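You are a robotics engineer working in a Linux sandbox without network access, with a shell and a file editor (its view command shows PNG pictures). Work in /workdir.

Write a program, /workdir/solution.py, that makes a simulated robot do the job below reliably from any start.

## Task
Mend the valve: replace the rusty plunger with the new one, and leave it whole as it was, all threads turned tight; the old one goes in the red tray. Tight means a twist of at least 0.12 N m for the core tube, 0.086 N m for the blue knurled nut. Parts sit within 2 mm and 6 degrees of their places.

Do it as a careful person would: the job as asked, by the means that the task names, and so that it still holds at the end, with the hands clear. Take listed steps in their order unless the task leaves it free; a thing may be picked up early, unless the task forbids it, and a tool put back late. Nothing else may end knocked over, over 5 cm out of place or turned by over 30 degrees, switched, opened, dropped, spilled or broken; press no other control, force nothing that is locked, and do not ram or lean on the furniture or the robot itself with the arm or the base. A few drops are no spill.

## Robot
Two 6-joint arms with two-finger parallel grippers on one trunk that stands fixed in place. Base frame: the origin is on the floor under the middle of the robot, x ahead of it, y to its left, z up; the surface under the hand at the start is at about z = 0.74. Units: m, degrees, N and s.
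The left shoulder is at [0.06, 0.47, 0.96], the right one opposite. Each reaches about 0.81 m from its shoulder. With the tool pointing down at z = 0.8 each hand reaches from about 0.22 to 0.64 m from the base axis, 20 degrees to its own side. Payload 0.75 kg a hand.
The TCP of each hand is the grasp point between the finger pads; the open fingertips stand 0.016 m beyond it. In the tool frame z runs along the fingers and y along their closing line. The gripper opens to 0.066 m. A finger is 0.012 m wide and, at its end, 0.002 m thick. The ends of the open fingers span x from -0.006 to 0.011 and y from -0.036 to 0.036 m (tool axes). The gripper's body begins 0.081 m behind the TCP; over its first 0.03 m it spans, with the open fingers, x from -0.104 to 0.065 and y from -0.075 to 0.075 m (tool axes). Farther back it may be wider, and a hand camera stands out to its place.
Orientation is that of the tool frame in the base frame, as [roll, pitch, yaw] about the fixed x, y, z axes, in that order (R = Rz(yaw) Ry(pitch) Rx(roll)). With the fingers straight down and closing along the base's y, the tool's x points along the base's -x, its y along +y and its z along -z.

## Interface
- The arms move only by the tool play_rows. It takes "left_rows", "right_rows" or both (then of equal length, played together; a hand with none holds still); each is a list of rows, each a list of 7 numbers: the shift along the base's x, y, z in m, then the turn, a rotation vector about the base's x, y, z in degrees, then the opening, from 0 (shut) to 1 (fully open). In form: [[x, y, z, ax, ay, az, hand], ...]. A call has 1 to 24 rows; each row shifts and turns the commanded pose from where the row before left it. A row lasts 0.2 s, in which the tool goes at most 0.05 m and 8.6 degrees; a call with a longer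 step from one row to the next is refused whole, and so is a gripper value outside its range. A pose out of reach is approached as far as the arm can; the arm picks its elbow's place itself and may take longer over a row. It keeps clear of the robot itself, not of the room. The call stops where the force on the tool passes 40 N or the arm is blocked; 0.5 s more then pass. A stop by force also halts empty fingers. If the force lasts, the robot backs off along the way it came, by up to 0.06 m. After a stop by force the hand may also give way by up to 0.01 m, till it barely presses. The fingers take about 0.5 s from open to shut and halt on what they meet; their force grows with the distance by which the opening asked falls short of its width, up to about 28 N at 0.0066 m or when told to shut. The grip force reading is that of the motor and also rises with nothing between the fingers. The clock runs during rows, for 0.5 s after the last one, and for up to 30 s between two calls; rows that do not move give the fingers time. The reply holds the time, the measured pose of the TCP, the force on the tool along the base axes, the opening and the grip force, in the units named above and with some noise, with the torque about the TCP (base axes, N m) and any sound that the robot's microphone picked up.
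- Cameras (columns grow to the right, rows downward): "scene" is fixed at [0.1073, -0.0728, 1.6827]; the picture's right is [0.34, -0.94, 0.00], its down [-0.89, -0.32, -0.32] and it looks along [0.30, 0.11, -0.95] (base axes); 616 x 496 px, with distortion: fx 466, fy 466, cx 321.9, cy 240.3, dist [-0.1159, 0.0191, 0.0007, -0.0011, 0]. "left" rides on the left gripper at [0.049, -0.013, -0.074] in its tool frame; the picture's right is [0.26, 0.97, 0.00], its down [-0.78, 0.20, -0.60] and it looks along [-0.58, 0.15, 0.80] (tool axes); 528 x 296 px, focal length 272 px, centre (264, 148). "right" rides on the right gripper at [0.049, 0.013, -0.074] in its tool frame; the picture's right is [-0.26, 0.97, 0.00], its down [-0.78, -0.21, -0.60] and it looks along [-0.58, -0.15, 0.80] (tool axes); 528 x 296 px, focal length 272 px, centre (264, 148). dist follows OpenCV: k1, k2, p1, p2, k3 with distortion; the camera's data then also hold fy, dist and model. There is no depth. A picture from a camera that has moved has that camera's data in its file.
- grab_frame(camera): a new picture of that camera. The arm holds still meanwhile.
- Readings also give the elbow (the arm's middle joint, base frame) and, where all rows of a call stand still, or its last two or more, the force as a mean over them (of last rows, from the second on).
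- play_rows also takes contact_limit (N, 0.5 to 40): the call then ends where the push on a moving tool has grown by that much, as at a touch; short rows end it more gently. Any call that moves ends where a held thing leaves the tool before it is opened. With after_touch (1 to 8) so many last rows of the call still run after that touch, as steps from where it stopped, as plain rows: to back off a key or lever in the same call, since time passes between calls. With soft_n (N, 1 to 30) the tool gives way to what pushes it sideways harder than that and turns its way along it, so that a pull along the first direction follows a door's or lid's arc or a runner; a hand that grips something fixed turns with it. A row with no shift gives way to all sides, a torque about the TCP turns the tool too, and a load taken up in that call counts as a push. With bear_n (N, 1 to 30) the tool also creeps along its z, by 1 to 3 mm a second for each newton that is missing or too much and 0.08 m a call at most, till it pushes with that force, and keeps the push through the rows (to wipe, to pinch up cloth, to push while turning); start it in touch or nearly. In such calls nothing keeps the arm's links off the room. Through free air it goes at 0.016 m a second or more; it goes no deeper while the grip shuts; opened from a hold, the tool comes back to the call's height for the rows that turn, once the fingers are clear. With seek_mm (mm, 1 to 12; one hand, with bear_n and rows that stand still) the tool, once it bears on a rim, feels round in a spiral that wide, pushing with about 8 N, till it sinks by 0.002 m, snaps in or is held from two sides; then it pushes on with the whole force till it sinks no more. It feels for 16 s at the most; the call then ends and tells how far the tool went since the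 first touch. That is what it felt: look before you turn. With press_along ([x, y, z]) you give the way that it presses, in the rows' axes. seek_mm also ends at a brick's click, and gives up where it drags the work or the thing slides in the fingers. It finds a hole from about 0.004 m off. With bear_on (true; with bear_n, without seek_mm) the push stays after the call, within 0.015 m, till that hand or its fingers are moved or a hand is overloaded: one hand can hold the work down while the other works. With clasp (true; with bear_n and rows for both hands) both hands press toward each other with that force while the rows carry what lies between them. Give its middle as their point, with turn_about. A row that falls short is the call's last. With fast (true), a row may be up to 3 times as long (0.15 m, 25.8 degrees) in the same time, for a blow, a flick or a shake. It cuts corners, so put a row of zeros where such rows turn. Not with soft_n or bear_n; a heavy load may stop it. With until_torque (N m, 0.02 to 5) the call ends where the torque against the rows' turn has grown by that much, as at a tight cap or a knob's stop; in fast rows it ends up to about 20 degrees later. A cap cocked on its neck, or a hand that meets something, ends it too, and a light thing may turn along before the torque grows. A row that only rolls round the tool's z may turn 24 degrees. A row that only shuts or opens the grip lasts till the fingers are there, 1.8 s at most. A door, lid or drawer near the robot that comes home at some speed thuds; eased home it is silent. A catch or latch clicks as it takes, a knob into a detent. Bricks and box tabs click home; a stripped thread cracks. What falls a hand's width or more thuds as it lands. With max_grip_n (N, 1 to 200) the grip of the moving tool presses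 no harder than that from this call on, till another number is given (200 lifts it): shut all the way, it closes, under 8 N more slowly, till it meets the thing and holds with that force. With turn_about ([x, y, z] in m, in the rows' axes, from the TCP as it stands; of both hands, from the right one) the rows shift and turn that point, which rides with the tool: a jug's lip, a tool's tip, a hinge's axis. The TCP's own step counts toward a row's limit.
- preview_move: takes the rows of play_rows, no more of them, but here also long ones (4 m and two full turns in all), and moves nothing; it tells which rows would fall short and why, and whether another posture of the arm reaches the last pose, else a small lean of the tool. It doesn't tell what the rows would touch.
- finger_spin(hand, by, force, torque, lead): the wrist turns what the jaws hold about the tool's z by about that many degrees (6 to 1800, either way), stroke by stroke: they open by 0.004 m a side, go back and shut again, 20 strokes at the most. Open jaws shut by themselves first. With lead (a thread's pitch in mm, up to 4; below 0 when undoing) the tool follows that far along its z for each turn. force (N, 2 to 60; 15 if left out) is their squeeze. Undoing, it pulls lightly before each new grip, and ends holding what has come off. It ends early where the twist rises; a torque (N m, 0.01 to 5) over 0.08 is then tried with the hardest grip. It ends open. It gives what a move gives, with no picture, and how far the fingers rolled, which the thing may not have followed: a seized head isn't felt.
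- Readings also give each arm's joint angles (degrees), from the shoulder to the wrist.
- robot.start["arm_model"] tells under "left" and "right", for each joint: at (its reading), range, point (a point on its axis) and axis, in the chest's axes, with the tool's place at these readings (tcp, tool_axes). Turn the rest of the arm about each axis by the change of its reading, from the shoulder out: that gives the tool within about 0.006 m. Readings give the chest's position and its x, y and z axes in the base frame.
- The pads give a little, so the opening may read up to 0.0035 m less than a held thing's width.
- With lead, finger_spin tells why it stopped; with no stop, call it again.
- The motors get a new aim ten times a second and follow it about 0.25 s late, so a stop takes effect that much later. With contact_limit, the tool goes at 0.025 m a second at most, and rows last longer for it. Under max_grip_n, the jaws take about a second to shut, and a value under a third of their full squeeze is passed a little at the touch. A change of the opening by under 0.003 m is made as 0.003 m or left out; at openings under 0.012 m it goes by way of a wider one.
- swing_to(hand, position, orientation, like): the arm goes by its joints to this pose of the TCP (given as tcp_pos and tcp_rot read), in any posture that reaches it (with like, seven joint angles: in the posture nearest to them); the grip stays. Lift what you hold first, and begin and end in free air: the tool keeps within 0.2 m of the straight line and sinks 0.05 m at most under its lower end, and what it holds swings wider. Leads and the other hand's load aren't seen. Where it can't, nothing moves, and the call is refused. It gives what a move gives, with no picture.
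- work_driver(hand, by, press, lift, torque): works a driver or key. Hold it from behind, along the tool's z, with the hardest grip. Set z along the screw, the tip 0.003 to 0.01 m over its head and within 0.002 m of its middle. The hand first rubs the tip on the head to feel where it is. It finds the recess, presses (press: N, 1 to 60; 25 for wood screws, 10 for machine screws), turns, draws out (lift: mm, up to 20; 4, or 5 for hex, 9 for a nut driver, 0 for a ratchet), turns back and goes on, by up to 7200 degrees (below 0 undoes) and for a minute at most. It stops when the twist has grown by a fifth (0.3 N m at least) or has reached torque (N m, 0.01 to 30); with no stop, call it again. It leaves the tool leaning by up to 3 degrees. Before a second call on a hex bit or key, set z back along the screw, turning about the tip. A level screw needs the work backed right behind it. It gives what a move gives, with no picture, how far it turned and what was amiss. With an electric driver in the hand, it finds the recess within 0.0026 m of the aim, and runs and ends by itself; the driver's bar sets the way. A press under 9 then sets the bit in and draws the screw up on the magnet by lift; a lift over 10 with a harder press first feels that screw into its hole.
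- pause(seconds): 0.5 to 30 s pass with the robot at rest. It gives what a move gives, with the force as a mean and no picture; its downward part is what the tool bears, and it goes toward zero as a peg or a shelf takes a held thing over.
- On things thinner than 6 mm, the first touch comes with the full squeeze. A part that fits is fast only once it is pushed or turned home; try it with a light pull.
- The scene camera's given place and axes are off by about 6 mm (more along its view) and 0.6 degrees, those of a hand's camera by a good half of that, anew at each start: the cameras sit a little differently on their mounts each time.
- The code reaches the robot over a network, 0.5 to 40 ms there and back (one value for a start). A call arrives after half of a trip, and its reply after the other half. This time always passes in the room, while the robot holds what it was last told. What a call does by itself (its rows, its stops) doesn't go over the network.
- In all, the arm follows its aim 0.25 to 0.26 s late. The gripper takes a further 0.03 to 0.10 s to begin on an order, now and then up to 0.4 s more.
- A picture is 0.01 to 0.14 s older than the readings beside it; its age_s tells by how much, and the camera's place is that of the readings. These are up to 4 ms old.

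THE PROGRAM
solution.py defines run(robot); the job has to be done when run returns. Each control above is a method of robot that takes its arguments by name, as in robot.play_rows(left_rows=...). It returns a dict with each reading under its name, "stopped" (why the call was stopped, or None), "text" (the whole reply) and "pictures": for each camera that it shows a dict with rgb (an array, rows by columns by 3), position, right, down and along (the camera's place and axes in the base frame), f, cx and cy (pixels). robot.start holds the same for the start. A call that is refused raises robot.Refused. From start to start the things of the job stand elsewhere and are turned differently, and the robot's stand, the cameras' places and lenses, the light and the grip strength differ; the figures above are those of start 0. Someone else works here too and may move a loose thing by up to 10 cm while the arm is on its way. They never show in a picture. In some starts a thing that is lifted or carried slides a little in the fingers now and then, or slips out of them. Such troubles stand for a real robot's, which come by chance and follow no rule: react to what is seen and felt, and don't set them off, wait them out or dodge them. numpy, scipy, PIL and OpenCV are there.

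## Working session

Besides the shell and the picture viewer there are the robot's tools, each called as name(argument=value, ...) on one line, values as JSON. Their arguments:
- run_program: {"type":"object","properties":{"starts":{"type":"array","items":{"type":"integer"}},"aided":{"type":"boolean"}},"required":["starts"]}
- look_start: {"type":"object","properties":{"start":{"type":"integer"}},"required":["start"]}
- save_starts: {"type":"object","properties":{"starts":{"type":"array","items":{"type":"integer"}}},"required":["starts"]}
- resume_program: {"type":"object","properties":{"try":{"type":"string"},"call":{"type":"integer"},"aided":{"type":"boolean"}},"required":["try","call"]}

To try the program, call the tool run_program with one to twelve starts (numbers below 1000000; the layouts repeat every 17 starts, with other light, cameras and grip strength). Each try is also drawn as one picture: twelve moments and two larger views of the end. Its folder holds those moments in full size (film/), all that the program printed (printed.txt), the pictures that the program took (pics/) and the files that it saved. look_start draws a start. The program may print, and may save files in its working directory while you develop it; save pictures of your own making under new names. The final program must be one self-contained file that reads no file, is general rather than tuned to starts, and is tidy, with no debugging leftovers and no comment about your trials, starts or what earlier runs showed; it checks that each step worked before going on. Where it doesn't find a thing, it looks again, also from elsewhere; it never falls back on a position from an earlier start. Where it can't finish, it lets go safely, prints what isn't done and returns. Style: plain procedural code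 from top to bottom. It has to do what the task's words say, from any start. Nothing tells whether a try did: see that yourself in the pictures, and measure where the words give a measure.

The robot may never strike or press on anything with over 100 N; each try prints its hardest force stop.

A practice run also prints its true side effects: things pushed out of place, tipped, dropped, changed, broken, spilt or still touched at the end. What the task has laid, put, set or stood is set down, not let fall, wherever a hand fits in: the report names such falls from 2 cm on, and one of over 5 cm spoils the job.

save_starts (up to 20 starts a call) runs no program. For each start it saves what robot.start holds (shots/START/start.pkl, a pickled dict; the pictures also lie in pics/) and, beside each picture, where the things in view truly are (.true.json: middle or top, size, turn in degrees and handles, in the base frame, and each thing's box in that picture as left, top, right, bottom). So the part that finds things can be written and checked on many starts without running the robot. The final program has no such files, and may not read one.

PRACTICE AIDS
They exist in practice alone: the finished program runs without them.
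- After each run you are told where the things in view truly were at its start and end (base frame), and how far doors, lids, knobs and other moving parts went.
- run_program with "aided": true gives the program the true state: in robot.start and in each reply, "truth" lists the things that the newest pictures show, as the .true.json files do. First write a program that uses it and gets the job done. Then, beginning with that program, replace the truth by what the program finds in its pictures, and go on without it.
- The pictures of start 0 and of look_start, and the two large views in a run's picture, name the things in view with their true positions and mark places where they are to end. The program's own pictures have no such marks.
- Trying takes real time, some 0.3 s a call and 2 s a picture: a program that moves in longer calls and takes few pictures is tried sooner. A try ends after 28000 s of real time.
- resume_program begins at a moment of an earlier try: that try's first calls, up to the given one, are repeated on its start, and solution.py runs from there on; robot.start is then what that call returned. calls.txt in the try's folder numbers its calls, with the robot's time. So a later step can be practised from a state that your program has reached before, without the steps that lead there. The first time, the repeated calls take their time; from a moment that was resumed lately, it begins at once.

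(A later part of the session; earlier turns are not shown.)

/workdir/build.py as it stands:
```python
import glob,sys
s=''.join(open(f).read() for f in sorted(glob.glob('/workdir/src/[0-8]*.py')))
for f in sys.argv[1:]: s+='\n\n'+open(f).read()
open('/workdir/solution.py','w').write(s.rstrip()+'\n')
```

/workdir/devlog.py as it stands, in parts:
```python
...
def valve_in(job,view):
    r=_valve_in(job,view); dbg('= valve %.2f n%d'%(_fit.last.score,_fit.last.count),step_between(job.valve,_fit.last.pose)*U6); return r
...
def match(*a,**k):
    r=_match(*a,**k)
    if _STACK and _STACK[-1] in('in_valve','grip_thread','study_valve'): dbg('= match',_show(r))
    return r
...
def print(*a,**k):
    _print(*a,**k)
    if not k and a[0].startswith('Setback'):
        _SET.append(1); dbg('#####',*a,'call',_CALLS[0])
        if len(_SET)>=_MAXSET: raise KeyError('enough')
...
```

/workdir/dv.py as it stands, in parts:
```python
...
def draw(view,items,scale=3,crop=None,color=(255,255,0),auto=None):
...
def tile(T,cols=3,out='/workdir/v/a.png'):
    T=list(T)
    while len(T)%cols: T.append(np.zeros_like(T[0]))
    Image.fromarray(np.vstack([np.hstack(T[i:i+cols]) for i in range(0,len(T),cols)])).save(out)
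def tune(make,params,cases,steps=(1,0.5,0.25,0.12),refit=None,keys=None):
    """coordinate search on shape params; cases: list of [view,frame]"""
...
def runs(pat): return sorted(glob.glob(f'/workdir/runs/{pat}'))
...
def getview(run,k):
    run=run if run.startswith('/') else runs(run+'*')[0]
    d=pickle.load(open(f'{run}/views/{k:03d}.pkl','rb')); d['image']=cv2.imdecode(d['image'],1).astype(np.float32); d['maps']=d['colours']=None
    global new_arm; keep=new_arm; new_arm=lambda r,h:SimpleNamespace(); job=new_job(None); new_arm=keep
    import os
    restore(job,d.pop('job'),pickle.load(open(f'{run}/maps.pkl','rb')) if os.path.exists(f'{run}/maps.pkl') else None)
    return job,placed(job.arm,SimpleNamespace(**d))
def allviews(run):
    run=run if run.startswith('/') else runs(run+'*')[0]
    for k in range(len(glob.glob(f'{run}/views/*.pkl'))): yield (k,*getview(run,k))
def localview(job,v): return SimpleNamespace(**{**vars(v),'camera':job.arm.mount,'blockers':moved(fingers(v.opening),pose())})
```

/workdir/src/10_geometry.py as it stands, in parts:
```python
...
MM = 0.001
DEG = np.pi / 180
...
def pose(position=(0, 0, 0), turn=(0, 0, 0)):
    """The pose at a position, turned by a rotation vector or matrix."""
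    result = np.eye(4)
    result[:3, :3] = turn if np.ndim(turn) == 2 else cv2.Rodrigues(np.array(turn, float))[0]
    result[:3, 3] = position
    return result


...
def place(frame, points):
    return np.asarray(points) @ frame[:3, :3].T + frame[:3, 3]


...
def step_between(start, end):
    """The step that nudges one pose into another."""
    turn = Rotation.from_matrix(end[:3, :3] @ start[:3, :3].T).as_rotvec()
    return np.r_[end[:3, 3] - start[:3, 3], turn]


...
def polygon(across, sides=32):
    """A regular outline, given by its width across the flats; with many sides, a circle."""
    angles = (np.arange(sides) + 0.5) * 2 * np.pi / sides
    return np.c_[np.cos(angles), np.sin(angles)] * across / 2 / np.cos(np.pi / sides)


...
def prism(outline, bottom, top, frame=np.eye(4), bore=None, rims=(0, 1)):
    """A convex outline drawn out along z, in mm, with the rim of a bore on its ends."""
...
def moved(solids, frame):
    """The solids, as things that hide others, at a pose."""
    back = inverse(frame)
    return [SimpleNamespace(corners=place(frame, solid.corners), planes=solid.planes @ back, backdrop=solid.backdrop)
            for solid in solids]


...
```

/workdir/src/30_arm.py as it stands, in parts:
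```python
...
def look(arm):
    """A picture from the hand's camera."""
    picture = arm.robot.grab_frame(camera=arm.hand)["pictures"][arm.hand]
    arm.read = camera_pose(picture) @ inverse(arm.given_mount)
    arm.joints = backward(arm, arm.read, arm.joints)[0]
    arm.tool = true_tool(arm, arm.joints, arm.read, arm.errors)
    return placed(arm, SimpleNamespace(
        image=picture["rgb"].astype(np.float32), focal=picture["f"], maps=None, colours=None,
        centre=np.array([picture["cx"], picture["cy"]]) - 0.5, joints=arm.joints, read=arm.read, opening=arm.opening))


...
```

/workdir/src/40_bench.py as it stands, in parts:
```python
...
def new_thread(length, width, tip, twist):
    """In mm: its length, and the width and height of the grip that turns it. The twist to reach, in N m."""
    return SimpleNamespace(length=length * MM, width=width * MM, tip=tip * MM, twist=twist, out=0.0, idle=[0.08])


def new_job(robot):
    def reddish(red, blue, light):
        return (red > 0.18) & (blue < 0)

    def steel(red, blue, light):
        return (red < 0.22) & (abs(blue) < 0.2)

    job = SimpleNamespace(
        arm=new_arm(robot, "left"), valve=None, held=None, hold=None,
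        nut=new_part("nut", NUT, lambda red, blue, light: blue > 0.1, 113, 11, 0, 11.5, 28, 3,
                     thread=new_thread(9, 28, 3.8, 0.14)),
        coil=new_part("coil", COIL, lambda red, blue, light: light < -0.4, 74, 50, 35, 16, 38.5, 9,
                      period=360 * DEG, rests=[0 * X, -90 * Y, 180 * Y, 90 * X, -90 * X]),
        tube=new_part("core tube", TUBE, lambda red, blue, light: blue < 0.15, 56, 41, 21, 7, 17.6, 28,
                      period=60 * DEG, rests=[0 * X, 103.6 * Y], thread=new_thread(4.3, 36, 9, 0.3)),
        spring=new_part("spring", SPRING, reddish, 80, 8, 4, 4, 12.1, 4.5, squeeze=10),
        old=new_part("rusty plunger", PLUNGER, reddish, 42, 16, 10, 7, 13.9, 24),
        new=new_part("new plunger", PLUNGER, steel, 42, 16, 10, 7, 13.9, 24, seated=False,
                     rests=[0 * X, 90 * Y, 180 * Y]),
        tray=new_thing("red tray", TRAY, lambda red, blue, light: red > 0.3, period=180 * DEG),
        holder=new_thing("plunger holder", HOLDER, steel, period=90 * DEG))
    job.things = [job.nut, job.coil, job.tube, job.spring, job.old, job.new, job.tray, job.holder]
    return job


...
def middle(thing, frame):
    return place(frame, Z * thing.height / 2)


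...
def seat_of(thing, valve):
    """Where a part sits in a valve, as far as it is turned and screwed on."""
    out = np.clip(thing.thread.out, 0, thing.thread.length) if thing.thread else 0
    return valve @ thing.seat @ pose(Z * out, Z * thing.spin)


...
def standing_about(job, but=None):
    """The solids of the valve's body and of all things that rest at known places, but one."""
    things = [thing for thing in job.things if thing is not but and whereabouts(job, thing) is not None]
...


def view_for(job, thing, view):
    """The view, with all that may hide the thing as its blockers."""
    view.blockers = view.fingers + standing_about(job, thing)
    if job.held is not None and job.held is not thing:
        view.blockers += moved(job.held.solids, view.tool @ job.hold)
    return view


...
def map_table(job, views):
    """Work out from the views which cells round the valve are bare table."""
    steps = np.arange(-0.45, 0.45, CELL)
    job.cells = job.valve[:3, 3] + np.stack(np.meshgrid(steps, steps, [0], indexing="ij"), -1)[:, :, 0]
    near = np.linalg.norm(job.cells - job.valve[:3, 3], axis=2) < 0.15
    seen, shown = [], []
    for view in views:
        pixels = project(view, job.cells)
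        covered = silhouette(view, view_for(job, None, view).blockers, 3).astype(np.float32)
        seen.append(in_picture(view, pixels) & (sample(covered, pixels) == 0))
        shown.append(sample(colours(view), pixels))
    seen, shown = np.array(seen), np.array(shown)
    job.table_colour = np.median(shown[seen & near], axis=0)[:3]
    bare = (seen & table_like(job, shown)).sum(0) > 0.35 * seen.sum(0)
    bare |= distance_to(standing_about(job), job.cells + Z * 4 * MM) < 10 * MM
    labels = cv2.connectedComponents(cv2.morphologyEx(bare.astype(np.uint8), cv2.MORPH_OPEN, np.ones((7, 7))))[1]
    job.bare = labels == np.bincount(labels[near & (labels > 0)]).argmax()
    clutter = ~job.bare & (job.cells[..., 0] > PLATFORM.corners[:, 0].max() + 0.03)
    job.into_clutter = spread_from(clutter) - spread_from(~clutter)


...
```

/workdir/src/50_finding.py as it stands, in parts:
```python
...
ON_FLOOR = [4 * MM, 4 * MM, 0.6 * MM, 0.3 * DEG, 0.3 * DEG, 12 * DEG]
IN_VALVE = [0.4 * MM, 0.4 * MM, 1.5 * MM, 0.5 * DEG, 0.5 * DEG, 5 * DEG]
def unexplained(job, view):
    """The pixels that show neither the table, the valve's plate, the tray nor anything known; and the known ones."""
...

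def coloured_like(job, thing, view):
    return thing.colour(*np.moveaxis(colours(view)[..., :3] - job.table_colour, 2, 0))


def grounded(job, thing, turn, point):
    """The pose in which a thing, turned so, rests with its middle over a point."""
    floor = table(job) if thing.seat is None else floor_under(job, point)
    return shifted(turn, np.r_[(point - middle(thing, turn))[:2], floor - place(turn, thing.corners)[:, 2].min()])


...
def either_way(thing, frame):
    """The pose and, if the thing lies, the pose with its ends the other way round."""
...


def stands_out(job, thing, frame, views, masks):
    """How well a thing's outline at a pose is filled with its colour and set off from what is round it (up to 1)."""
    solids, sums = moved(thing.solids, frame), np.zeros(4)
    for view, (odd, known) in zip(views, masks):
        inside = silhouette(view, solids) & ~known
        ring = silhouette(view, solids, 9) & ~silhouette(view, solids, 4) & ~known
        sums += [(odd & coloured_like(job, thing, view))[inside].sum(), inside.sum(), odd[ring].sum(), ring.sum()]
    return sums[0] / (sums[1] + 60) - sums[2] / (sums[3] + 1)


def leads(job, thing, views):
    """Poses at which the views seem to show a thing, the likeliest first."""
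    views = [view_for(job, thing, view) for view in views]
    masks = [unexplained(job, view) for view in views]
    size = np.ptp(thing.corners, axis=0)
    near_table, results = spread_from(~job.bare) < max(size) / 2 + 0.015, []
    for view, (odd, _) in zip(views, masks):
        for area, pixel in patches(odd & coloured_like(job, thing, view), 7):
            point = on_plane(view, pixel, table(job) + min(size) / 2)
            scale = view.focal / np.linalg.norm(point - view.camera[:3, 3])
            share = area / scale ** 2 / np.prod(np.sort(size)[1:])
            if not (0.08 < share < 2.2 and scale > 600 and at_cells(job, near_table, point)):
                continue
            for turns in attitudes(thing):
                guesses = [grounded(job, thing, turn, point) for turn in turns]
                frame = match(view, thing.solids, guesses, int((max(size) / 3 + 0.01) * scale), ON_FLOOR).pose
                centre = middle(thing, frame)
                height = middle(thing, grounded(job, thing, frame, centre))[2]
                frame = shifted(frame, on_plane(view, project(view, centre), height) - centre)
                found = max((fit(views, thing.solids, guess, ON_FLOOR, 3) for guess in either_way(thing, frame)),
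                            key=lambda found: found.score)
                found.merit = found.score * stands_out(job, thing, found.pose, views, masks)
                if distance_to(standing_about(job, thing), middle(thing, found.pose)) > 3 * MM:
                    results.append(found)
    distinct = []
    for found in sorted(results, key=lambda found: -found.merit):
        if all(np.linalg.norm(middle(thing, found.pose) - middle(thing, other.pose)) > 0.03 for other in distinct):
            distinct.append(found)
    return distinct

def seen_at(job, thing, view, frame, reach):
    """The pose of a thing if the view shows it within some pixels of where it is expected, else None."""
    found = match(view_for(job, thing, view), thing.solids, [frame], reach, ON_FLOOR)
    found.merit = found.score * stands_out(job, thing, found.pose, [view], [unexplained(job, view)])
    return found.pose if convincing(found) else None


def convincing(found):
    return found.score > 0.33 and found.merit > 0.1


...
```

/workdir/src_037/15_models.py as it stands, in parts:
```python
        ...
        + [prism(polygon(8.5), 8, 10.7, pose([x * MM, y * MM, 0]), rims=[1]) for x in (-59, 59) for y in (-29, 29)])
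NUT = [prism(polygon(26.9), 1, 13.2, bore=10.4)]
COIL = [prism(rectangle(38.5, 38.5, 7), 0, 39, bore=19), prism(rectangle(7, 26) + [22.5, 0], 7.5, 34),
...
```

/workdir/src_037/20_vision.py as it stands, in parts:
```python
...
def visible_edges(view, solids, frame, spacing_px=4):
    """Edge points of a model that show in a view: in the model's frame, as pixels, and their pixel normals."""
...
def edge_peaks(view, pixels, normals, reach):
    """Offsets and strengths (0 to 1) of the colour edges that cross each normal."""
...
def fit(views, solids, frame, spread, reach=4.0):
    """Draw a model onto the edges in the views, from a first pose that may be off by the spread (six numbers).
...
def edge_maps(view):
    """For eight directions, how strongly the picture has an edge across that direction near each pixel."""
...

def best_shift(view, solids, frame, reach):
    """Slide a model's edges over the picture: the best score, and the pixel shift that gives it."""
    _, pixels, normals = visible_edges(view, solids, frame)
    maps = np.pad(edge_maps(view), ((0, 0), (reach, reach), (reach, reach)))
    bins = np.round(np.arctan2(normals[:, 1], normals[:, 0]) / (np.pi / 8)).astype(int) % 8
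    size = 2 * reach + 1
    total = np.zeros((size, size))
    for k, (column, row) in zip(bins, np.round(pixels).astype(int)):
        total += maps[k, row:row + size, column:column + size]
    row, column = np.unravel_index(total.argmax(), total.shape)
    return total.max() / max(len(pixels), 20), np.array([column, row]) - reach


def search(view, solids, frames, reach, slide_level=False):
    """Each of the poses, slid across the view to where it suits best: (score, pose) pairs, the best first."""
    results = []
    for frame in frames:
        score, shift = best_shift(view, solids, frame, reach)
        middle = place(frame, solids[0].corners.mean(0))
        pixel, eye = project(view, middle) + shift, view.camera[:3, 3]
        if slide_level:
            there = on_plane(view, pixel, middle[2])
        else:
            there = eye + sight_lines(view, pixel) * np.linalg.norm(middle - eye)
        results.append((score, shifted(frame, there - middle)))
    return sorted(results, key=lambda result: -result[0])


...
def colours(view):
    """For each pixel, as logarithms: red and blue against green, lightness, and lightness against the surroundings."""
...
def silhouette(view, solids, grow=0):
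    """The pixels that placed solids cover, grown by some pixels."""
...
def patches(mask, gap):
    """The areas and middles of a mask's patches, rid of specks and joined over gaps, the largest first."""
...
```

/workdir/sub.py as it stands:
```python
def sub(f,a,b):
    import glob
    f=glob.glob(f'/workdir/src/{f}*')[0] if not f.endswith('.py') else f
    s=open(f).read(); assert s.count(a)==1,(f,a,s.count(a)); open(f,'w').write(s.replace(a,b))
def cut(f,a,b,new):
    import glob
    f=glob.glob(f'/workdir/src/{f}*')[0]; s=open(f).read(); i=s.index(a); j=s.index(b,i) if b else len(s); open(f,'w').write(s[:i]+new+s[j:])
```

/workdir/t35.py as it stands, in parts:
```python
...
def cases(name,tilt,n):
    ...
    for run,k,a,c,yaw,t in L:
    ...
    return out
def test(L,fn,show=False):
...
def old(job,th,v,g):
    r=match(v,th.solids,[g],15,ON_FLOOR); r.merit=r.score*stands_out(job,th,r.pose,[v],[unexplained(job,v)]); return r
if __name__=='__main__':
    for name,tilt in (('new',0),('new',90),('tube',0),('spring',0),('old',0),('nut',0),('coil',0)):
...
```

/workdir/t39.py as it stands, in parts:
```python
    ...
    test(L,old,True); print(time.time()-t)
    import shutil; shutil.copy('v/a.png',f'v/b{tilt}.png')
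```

View /workdir/v/b90.png

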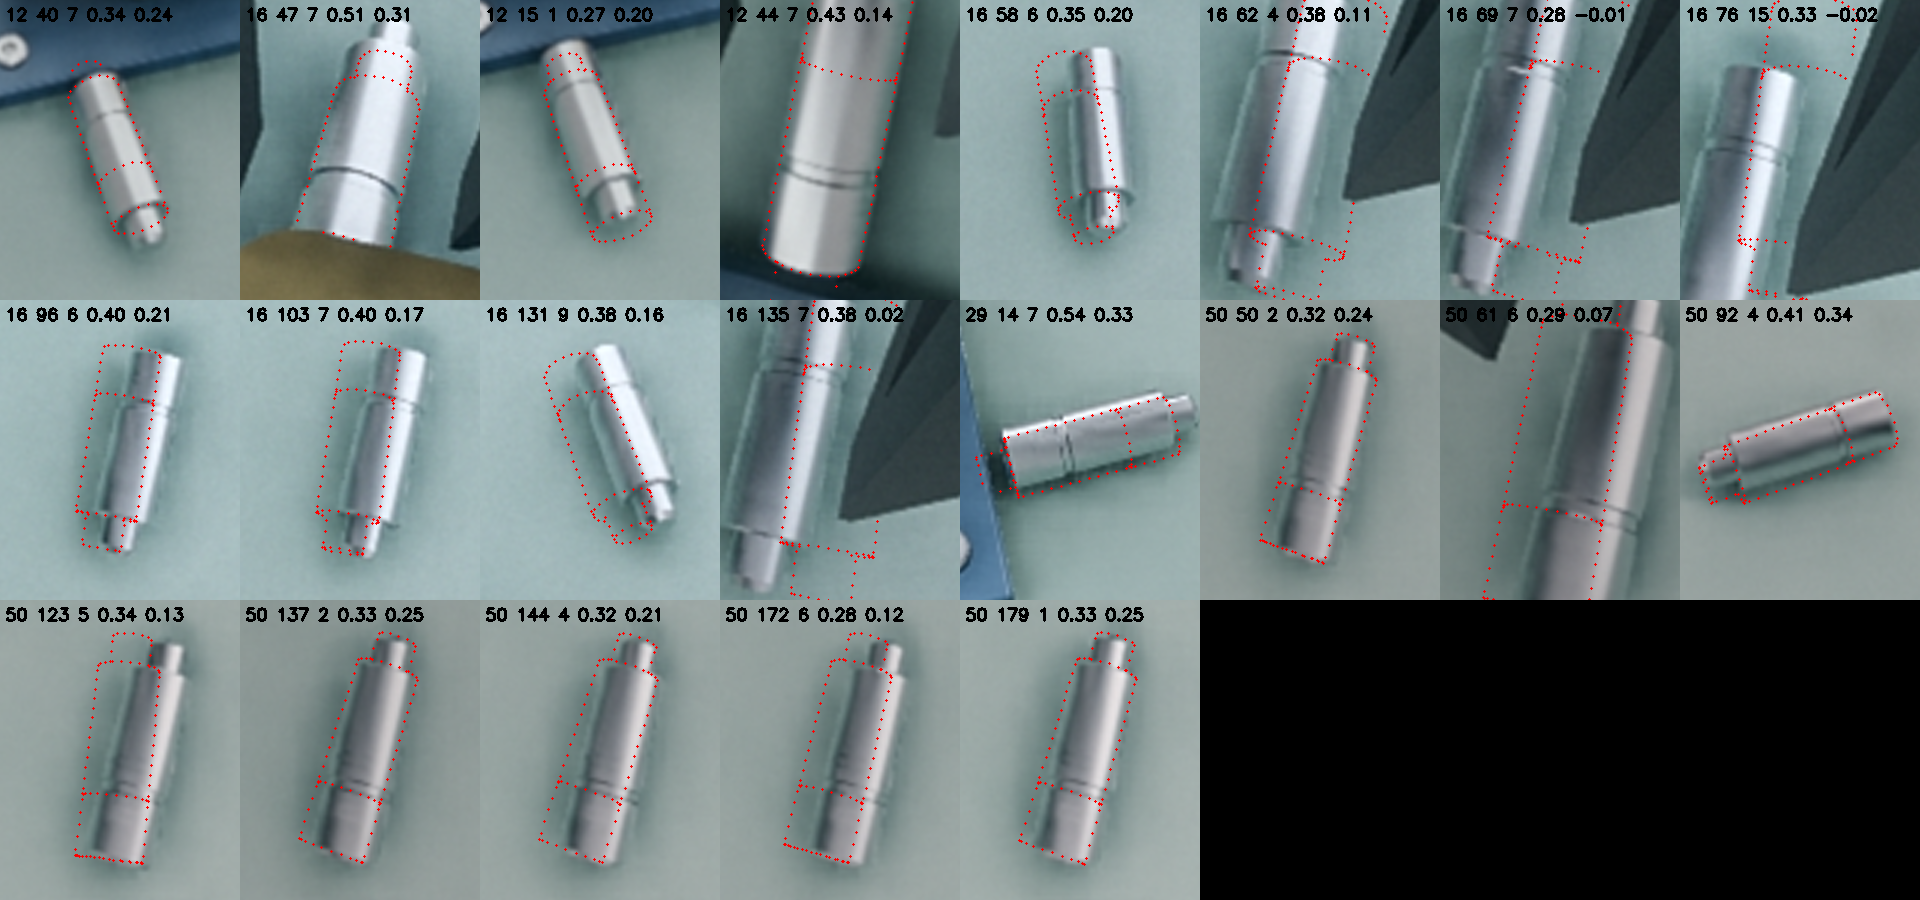

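View /workdir/v/b0.png

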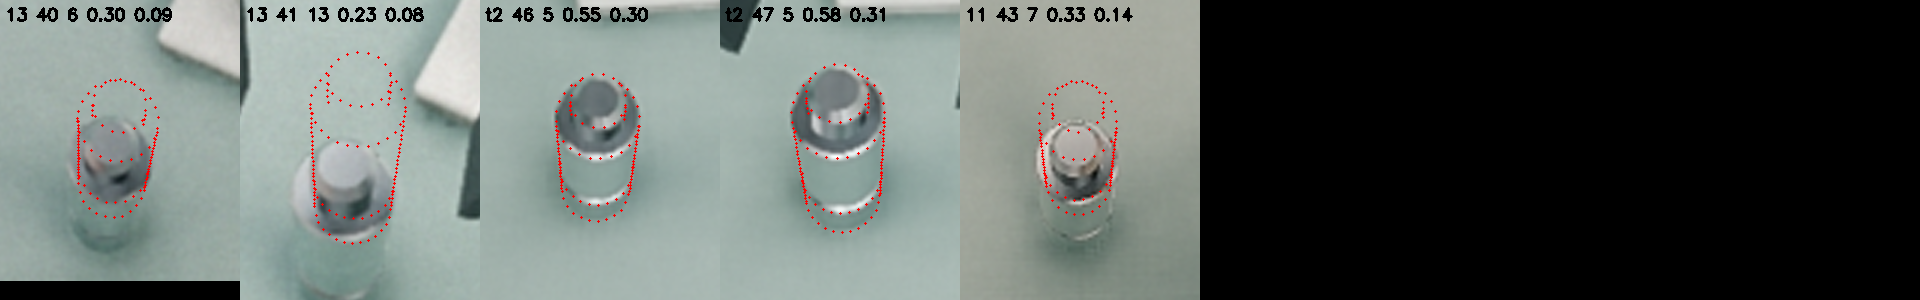

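```bash
cd /workdir && cat > t40.py <<'E'
from t35 import *
import time
def fixdir(L):
    out=[]
    for run,k,job,v,th,f in L:
        if abs(f[2,2])<0.5:
            key=(run,tuple((middle(th,f)[:2]*100).round()))
            G.setdefault(key,[]).append([fit([v],th.solids,g,[1*MM]*3+[DEG]*3,2).score for g in either_way(th,f)])
    for run,k,job,v,th,f in L:
        if abs(f[2,2])<0.5:
            key=(run,tuple((middle(th,f)[:2]*100).round())); f=either_way(th,f)[int(np.argmax(np.sum(G[key],0)))]
        out.append((run,k,job,v,th,f))
    return out
G={}
W=0.4;TOP=8*MM
def best_shift2(view, solids, frame, reach):
    _, pixels, normals = visible_edges(view, solids, frame)
    maps = np.pad(edge_maps(view), ((0, 0), (reach, reach), (reach, reach)))
    bins = np.round(np.arctan2(normals[:, 1], normals[:, 0]) / (np.pi / 8)).astype(int) % 8
    size = 2 * reach + 1
    total = np.zeros((size, size))
    for k, (column, row) in zip(bins, np.round(pixels).astype(int)):
        total += maps[k, row:row + size, column:column + size]
    total/=max(len(pixels), 20)
    if getattr(view,'likeness',None) is not None:
        corners=place(frame,np.concatenate([s.corners for s in solids])); top=SimpleNamespace(corners=corners[corners[:,2]>corners[:,2].max()-TOP])
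        inside=silhouette(view,[top]).astype(np.float32)
        if inside.any():
            total+=W*cv2.matchTemplate(np.pad(view.likeness,reach,constant_values=0.3),inside,cv2.TM_CCORR)/inside.sum()
    row, column = np.unravel_index(total.argmax(), total.shape)
    return total.max(), np.array([column, row]) - reach
dv.best_shift=best_shift2
def new(job,th,v,g):
    odd,known=unexplained(job,v); v.likeness=np.where(known,0.5,odd&coloured_like(job,th,v)).astype(np.float32)
    r=match(v,th.solids,[g],15,ON_FLOOR); r.merit=r.score*stands_out(job,th,r.pose,[v],[(odd,known)]); v.likeness=None; return r
if __name__=='__main__':
  for name,tilt in (('new',0),('new',90)):
    L=fixdir(cases(name,tilt,70)); print(name,tilt); t=time.time()
    test(L,old)
    for W in (0.3,0.6,1.0,2.0):
        test(L,new,W==1.0)
    import shutil; shutil.copy('v/a.png',f'v/b{tilt}.png')
E
python t40.py
```

```text
new 0
n 87 med 0.8 >3.2: 5 >5: 5 score [0.23 0.48 0.61] merit [0.08 0.21 0.28]
n 87 med 0.7 >3.2: 2 >5: 2 score [0.4  0.49 0.61] merit [0.15 0.22 0.28]
n 87 med 0.7 >3.2: 2 >5: 2 score [0.4  0.49 0.61] merit [0.15 0.22 0.28]
n 87 med 0.7 >3.2: 2 >5: 2 score [0.4  0.49 0.61] merit [0.15 0.22 0.28]
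n 87 med 0.7 >3.2: 3 >5: 3 score [0.4  0.48 0.61] merit [0.15 0.22 0.28]
new 90
n 71 med 2.1 >3.2: 14 >5: 11 score [0.28 0.33 0.45] merit [-0.02  0.16  0.34]
n 71 med 1.3 >3.2: 4 >5: 2 score [0.32 0.35 0.46] merit [0.02 0.27 0.35]
n 71 med 1.3 >3.2: 3 >5: 1 score [0.32 0.35 0.5 ] merit [0.22 0.27 0.35]
n 71 med 1.2 >3.2: 3 >5: 1 score [0.32 0.36 0.5 ] merit [0.22 0.28 0.35]
n 71 med 1.2 >3.2: 2 >5: 1 score [0.33 0.39 0.5 ] merit [0.22 0.28 0.36]
```

```bash
cd /workdir && cat > t41.py <<'E'
import t40; from t40 import *
t40.W=1.0
T=[]
for name,tilt in (('tube',0),('spring',0),('old',0),('nut',0),('coil',0),('old',90),('spring',90),('tube',104),('nut',180)):
    L=fixdir(cases(name,tilt,30)); print(name,tilt)
    if L: test(L,old); test(L,new)
E
python t41.py
```

```text
tube 0
n 37 med 0.8 >3.2: 1 >5: 0 score [0.47 0.55 0.67] merit [0.33 0.42 0.59]
n 37 med 0.8 >3.2: 1 >5: 0 score [0.47 0.56 0.66] merit [0.33 0.42 0.58]
spring 0
n 35 med 1.0 >3.2: 0 >5: 0 score [0.58 0.59 0.69] merit [0.43 0.49 0.55]
n 35 med 1.0 >3.2: 0 >5: 0 score [0.59 0.61 0.68] merit [0.43 0.49 0.56]
old 0
n 19 med 1.2 >3.2: 2 >5: 1 score [0.51 0.63 0.69] merit [0.21 0.35 0.48]
n 19 med 1.2 >3.2: 3 >5: 3 score [0.45 0.6  0.69] merit [0.14 0.34 0.48]
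nut 0
n 22 med 1.4 >3.2: 0 >5: 0 score [0.65 0.67 0.69] merit [0.6  0.62 0.66]
n 22 med 1.4 >3.2: 0 >5: 0 score [0.65 0.67 0.69] merit [0.6  0.62 0.66]
coil 0
n 43 med 4.0 >3.2: 28 >5: 9 score [0.48 0.5  0.6 ] merit [0.31 0.44 0.5 ]
n 43 med 4.0 >3.2: 28 >5: 9 score [0.48 0.5  0.6 ] merit [0.31 0.44 0.5 ]
old 90
spring 90
tube 104
nut 180
n 26 med 0.8 >3.2: 0 >5: 0 score [0.58 0.6  0.64] merit [0.55 0.56 0.59]
n 26 med 0.8 >3.2: 0 >5: 0 score [0.58 0.6  0.64] merit [0.55 0.56 0.59]
```

View /workdir/v/b90.png

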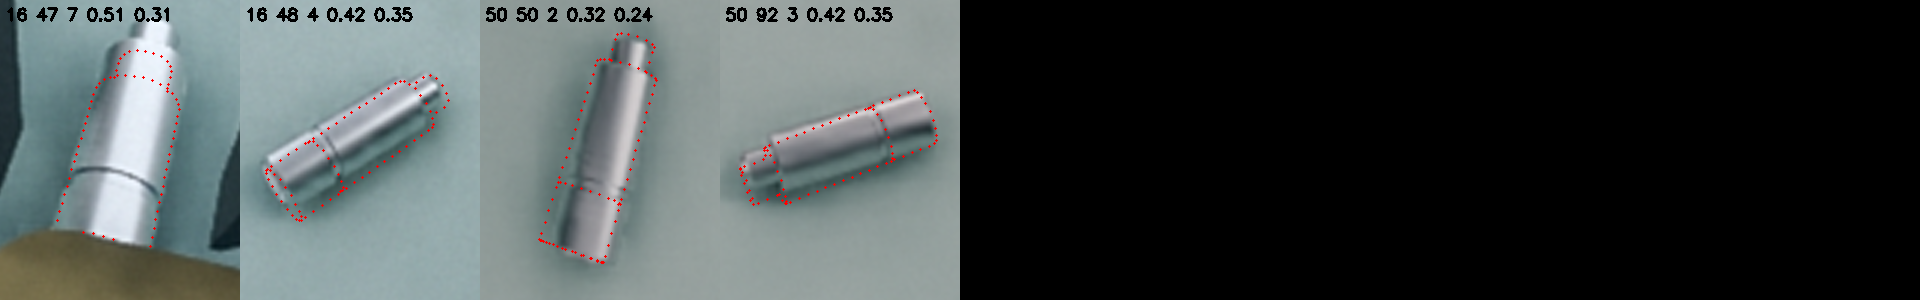

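```bash
cd /workdir && cat > e.py <<'E'
from sub import *
cut('20','def best_shift','def search','''def best_shift(view, solids, frame, reach):
    """Slide a model's edges over the picture: the best score, and the pixel shift that gives it.

    A thing that mirrors shows false edges, and the table in its sides; there its top is laid over the view's glint too.
    """
    _, pixels, normals = visible_edges(view, solids, frame)
    maps = np.pad(edge_maps(view), ((0, 0), (reach, reach), (reach, reach)))
    bins = np.round(np.arctan2(normals[:, 1], normals[:, 0]) / (np.pi / 8)).astype(int) % 8
    size = 2 * reach + 1
    total = np.zeros((size, size))
    for k, (column, row) in zip(bins, np.round(pixels).astype(int)):
        total += maps[k, row:row + size, column:column + size] / max(len(pixels), 20)
    if view.glint is not None:
        corners = place(frame, np.concatenate([solid.corners for solid in solids]))
        top = silhouette(view, [SimpleNamespace(corners=corners[corners[:, 2] > corners[:, 2].max() - 8 * MM])])
        glint = np.pad(view.glint.astype(np.float32), reach, constant_values=0.3)
        total += 0.8 * cv2.matchTemplate(glint, top.astype(np.float32), cv2.TM_CCORR) / (top.sum() + 1)
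    row, column = np.unravel_index(total.argmax(), total.shape)
    return total.max(), np.array([column, row]) - reach


''')
sub('30','maps=None, colours=None,','maps=None, colours=None, glint=None,')
sub('40','''    view.blockers = view.fingers + standing_about(job, thing)
''','''    view.blockers, view.glint = view.fingers + standing_about(job, thing), None
''')
cut('50','def coloured_like','def grounded','''def sifted(job, thing, view):
    """The view for finding a loose thing, with its pixels that are known, unexplained, and of those like the thing."""
    view.odd, view.known = unexplained(job, view_for(job, thing, view))
    view.alike = view.odd & thing.colour(*np.moveaxis(colours(view)[..., :3] - job.table_colour, 2, 0))
    if thing is job.new:
        view.glint = np.where(view.known, 0.5, view.alike)
    return view


''')
cut('50','def stands_out','def leads','''def stands_out(thing, frame, views):
    """How well a thing's outline at a pose is filled with its colour and set off from what is round it (up to 1)."""
    solids, sums = moved(thing.solids, frame), np.zeros(4)
    for view in views:
        inside = silhouette(view, solids) & ~view.known
        ring = silhouette(view, solids, 9) & ~silhouette(view, solids, 4) & ~view.known
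        sums += [view.alike[inside].sum(), inside.sum(), view.odd[ring].sum(), ring.sum()]
    return sums[0] / (sums[1] + 60) - sums[2] / (sums[3] + 1)


''')
sub('50','''    views = [view_for(job, thing, view) for view in views]
    masks = [unexplained(job, view) for view in views]
    size = np.ptp(thing.corners, axis=0)
''','''    views, size = [sifted(job, thing, view) for view in views], np.ptp(thing.corners, axis=0)
''')
sub('50','''    for view, (odd, _) in zip(views, masks):
        for area, pixel in patches(odd & coloured_like(job, thing, view), 7):''','''    for view in views:
        for area, pixel in patches(view.alike, 7):''')
sub('50','stands_out(job, thing, found.pose, views, masks)','stands_out(thing, found.pose, views)')
sub('50','match(view_for(job, thing, view), thing.solids, [frame], reach, ON_FLOOR)','match(sifted(job, thing, view), thing.solids, [frame], reach, ON_FLOOR)')
sub('50','stands_out(job, thing, found.pose, [view], [unexplained(job, view)])','stands_out(thing, found.pose, [view])')
sub('50','found.score > 0.33 and','found.score > 0.3 and')
E
python e.py; sed -i "s/d\['maps'\]=d\['colours'\]=None/d['maps']=d['colours']=d['glint']=None/" dv.py; sed -i "s/r=match(v,th.solids,\[g\],15,ON_FLOOR); r.merit=.*/r=match(sifted(job,th,v),th.solids,[g],15,ON_FLOOR); r.merit=r.score*stands_out(th,r.pose,[v]); return r/" t35.py
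cat > t42.py <<'E'
from t35 import *
L=cases('nut',180,30); T=[]
for run,k,job,v,th,f in L[:12]:
    r=old(job,th,v,f); t=draw(v,[(th.solids,r.pose)],scale=4,auto=(300,300),color=(255,0,0)); cv2.putText(t,'%s %d'%(run[-2:],k),(5,20),0,.55,(0,0,0),2); T.append(t)
L=cases('nut',0,30)
for run,k,job,v,th,f in L[:6]:
    r=old(job,th,v,f); t=draw(v,[(th.solids,r.pose)],scale=4,auto=(300,300),color=(255,0,0)); cv2.putText(t,'%s %d'%(run[-2:],k),(5,20),0,.55,(0,0,0),2); T.append(t)
tile(T,6)
E
python t42.py
```

```text
(no output)
```

View /workdir/v/a.png

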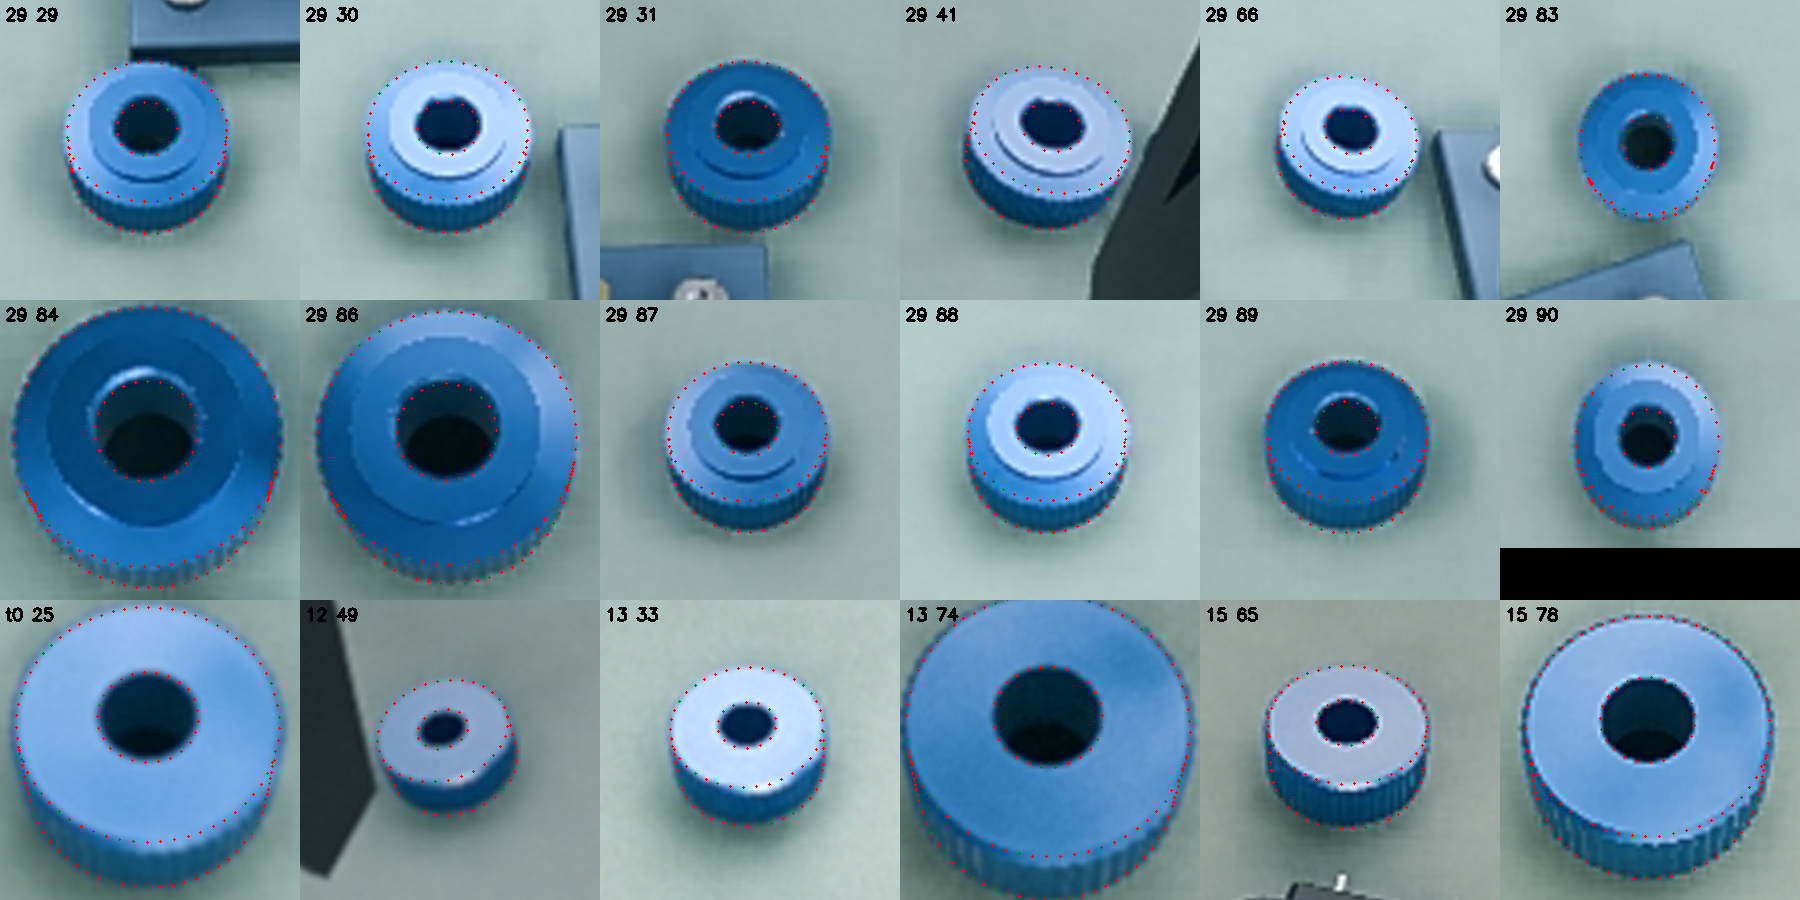

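```bash
cd /workdir && cat > t43.py <<'E'
from t35 import *
Ld=cases('nut',180,30); Lu=cases('nut',0,30)
def make(D=19.5,zb=2.5,W=26.9,top=13.2,b=10.6,z0=0): return [prism(polygon(W),zb,top,bore=10.4),prism(polygon(D),z0,zb,bore=b,rims=[0])]
cs=[[v,old(job,th,v,f).pose] for run,k,job,v,th,f in Ld]
def refit(S):
    for c in cs: c[1]=fit([c[0]],S,c[1],[2*MM,2*MM,.2*MM,.2*DEG,.2*DEG,DEG],2.5).pose
refit(make()); p=tune(make,dict(D=19.5,zb=2.5,W=26.9,b=10.6,z0=0),cs,refit=refit); print(p)
S=make(**p)
for L,tl in ((Ld,180),(Lu,0)):
    R=[]
    for run,k,job,v,th,f in L:
        c=middle(th,old(job,th,v,f).pose); r=[]
        for turn in (pose(),pose(turn=Y*np.pi)):
            g=grounded(job,th,turn,c); ft=match(v,S,[g],5,ON_FLOOR); r.append(ft.score)
        _,px,nn=visible_edges(v,[prism(polygon(p['D']),p['z0'],p['zb'],rims=[0])],ft.pose); o,s=edge_peaks(v,px,nn,3); r.append((s*np.exp(-0.5*(o/1.0)**2)).max(1).mean())
        R.append(r)
    R=np.array(R); print(tl); print(R.T); print(R[:,1]-R[:,0])
E
python t43.py
```

```text
{'D': 19.75, 'zb': 2.24, 'W': 27.65, 'b': 11.1, 'z0': -0.38}
180
[[0.8  0.78 0.79 0.71 0.79 0.86 0.79 0.79 0.76 0.8  0.78 0.84 0.73 0.72 0.82 0.73 0.74 0.81 0.71 0.72 0.84 0.77 0.79 0.77 0.84 0.74]
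 [0.8  0.81 0.71 0.79 0.76 0.79 0.73 0.79 0.78 0.77 0.72 0.82 0.83 0.81 0.81 0.8  0.82 0.83 0.8  0.81 0.83 0.85 0.84 0.72 0.82 0.82]
 [0.7  0.75 0.39 0.73 0.56 0.7  0.61 0.8  0.63 0.67 0.46 0.87 0.91 0.88 0.82 0.83 0.89 0.86 0.88 0.86 0.83 0.83 0.85 0.44 0.83 0.9 ]]
[ 0.    0.03 -0.08  0.09 -0.03 -0.07 -0.06  0.    0.03 -0.02 -0.06 -0.01  0.1   0.09 -0.01  0.07  0.09  0.02  0.09  0.09 -0.01  0.08  0.05 -0.05 -0.02  0.08]
0
[[0.6  0.66 0.7  0.72 0.74 0.83 0.73 0.7  0.73 0.76 0.65 0.64 0.71 0.69 0.74 0.73 0.76 0.66 0.68 0.67 0.69 0.78]
 [0.4  0.5  0.51 0.45 0.5  0.53 0.52 0.48 0.49 0.5  0.44 0.44 0.51 0.52 0.49 0.5  0.53 0.5  0.49 0.5  0.53 0.53]
 [0.02 0.11 0.07 0.04 0.12 0.05 0.05 0.05 0.05 0.02 0.02 0.03 0.17 0.17 0.22 0.08 0.09 0.17 0.16 0.15 0.22 0.07]]
[-0.2  -0.17 -0.19 -0.26 -0.24 -0.29 -0.22 -0.22 -0.24 -0.26 -0.21 -0.2  -0.2  -0.17 -0.25 -0.22 -0.22 -0.16 -0.19 -0.17 -0.16 -0.25]
```

```bash
cd /workdir && cat > t43.py <<'E'
from t35 import *
Ld=cases('nut',180,30); Lu=cases('nut',0,30)
def make(D=19.75,zb=2.2,W=27.3,top=13.2,b=11,bt=10.4): return [prism(polygon(W),zb,top,bore=bt),prism(polygon(D),0,zb,bore=b,rims=[0])]
cs=[[v,old(job,th,v,f).pose] for run,k,job,v,th,f in Ld[::2]+Lu]
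def refit(S):
    for c in cs: c[1]=fit([c[0]],S,c[1],[2*MM,2*MM,.2*MM,.2*DEG,.2*DEG,DEG],2.5).pose
refit(make()); p=tune(make,dict(D=19.75,zb=2.2,W=27.3,b=11,bt=10.4,top=13.2),cs,refit=refit); print(p)
for S in (make(**p),make(W=27.2,zb=2),NUT):
  for L,tl in ((Ld,180),(Lu,0)):
    R=[]
    for run,k,job,v,th,f in L:
        c=middle(th,old(job,th,v,f).pose); r=[]
        for turn in (pose(),pose(turn=Y*np.pi)):
            g=grounded(job,th,turn,c); ft=match(v,S,[g],5,ON_FLOOR); r.append(ft.score)
        R.append(r)
    R=np.array(R); print(tl,R.mean(0),np.percentile(R[:,1]/R[:,0],[0,10,50,90,100]))
E
python t43.py
```

```text
{'D': 19.87, 'zb': 2.33, 'W': 27.8, 'b': 11.24, 'bt': 10.15, 'top': 12.82}
180 [0.8  0.82] [0.89 0.92 1.02 1.13 1.15]
0 [0.75 0.5 ] [0.62 0.65 0.69 0.71 0.73]
180 [0.74 0.74] [0.83 0.85 1.   1.09 1.11]
0 [0.67 0.48] [0.62 0.68 0.72 0.75 0.76]
180 [0.67 0.64] [0.91 0.94 0.97 0.98 1.01]
0 [0.71 0.74] [1.01 1.02 1.04 1.07 1.09]
```

```bash
cd /workdir && cat > t44.py <<'E'
from dv import *
new=[prism(polygon(27.7),2.3,12.9,bore=10.2),prism(polygon(19.9),0,2.3,bore=11.2,rims=[0])]
R=[];H=[]
for run in runs('037_*'):
    for k,job,v in allviews(run):
        if 'grip_thread' in v.stack and job.nut.seated and job.tube.seated and job.coil.seated and k%3==0:
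            valve=valve_in(job,v); view_for(job,job.nut,v); seat=seat_of(job.nut,valve); r=[]
            for S in (NUT,new):
                f=match(v,S,[seat],1,IN_VALVE); r+= [f.score,*(f.pose[:3,3]-seat[:3,3])*1e3]
            R.append(r)
        if job.held is job.nut:
            l=localview(job,v); r=[]
            for S in (NUT,new):
                f=fit([l],S,job.hold,[1.2*MM,.3*MM,1.2*MM,.2*DEG,DEG,.1*DEG]); r+=[f.score,*step_between(job.hold,f.pose)[[0,2]]*1e3]
            H.append(r)
print(np.median(R,0),np.std(R,0),len(R)); print(np.median(H,0),np.std(H,0),len(H))
E
python t44.py
```

```text
[ 0.66 -0.34 -0.    0.22  0.67  0.08 -0.23  0.87] [0.05 0.24 0.26 0.47 0.05 0.23 0.28 0.43] 60
[ 0.68  0.06 -0.29  0.65 -0.36 -0.24] [0.09 0.59 0.83 0.05 0.71 1.11] 39
```

```bash
cd /workdir && cat > e.py <<'E'
from sub import *
sub('15','NUT = [prism(polygon(26.9), 1, 13.2, bore=10.4)]','NUT = [prism(polygon(27.5), 2.4, 13.2, bore=10.3), prism(polygon(19.9), 0, 2.4, bore=11.2, rims=[0])]')
sub('40','''                     thread=new_thread(9, 28, 3.8, 0.14)),''','''                     rests=[0 * X, 90 * Y, 180 * Y], thread=new_thread(9, 28, 3.8, 0.14)),''')
sub('50','''                found.merit = found.score * stands_out(thing, found.pose, views)
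''','''                found.merit = found.score * stands_out(thing, found.pose, views)
                if thing is job.nut and found.pose[2, 2] < -0.9:  # only a faint ring tells its underside from its top
                    found.merit *= 1.24
''')
E
python e.py; sed -i 's/for S in (make(\*\*p),make(W=27.2,zb=2),NUT)/for S in (NUT,)/; s/^refit(make()); p=.*//' t43.py; python t43.py; cat t14.py | head -30
```

```text
180 [0.78 0.78] [0.85 0.89 0.99 1.11 1.12]
0 [0.71 0.49] [0.62 0.63 0.7  0.74 0.75]
from dv import *
import time,dv
C=pickle.load(open('cal.pkl','rb'))
def setup(run):
    arm,V,k=load(run); arm.errors,arm.mount,W=C[run]; dv.new_arm=lambda r,h:arm; job=new_job(None); job.valve=W
    for v in V: v.colours=None; placed(arm,v)
    return job,V[3:],k['truth']
if __name__=='__main__':
  for run in runs('029*')+runs('030*'):
    t0=time.time(); job,V,tr=setup(run); c=tr['core tube']; P=pose([*c['centre'][:2],.74],Z*c['yaw']*DEG); map_table(job,V); out=[]
    for th,n in ((job.tray,'red tray'),(job.holder,'plunger holder'),(job.new,'new plunger')):
        true=place(job.valve@inverse(P),tr[n]['centre']); L=leads(job,th,V)
        out.append(f'{len(L)}: '+' '.join(f'{f.merit:.2f}/{f.score:.2f}/{np.linalg.norm(middle(th,f.pose)-true)*1e3:.0f}{"" if upright(f.pose) else "L"}' for f in L[:2+(th is job.new)]))
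        th.pose=L[0].pose if L else None
    print(run[-8:],f'{time.time()-t0:.0f}s',' | '.join(out),flush=True)
```

```bash
cd /workdir && python build.py devlog.py && python -c "import solution" && rm -f dev.txt
```

```text
(no output)
```

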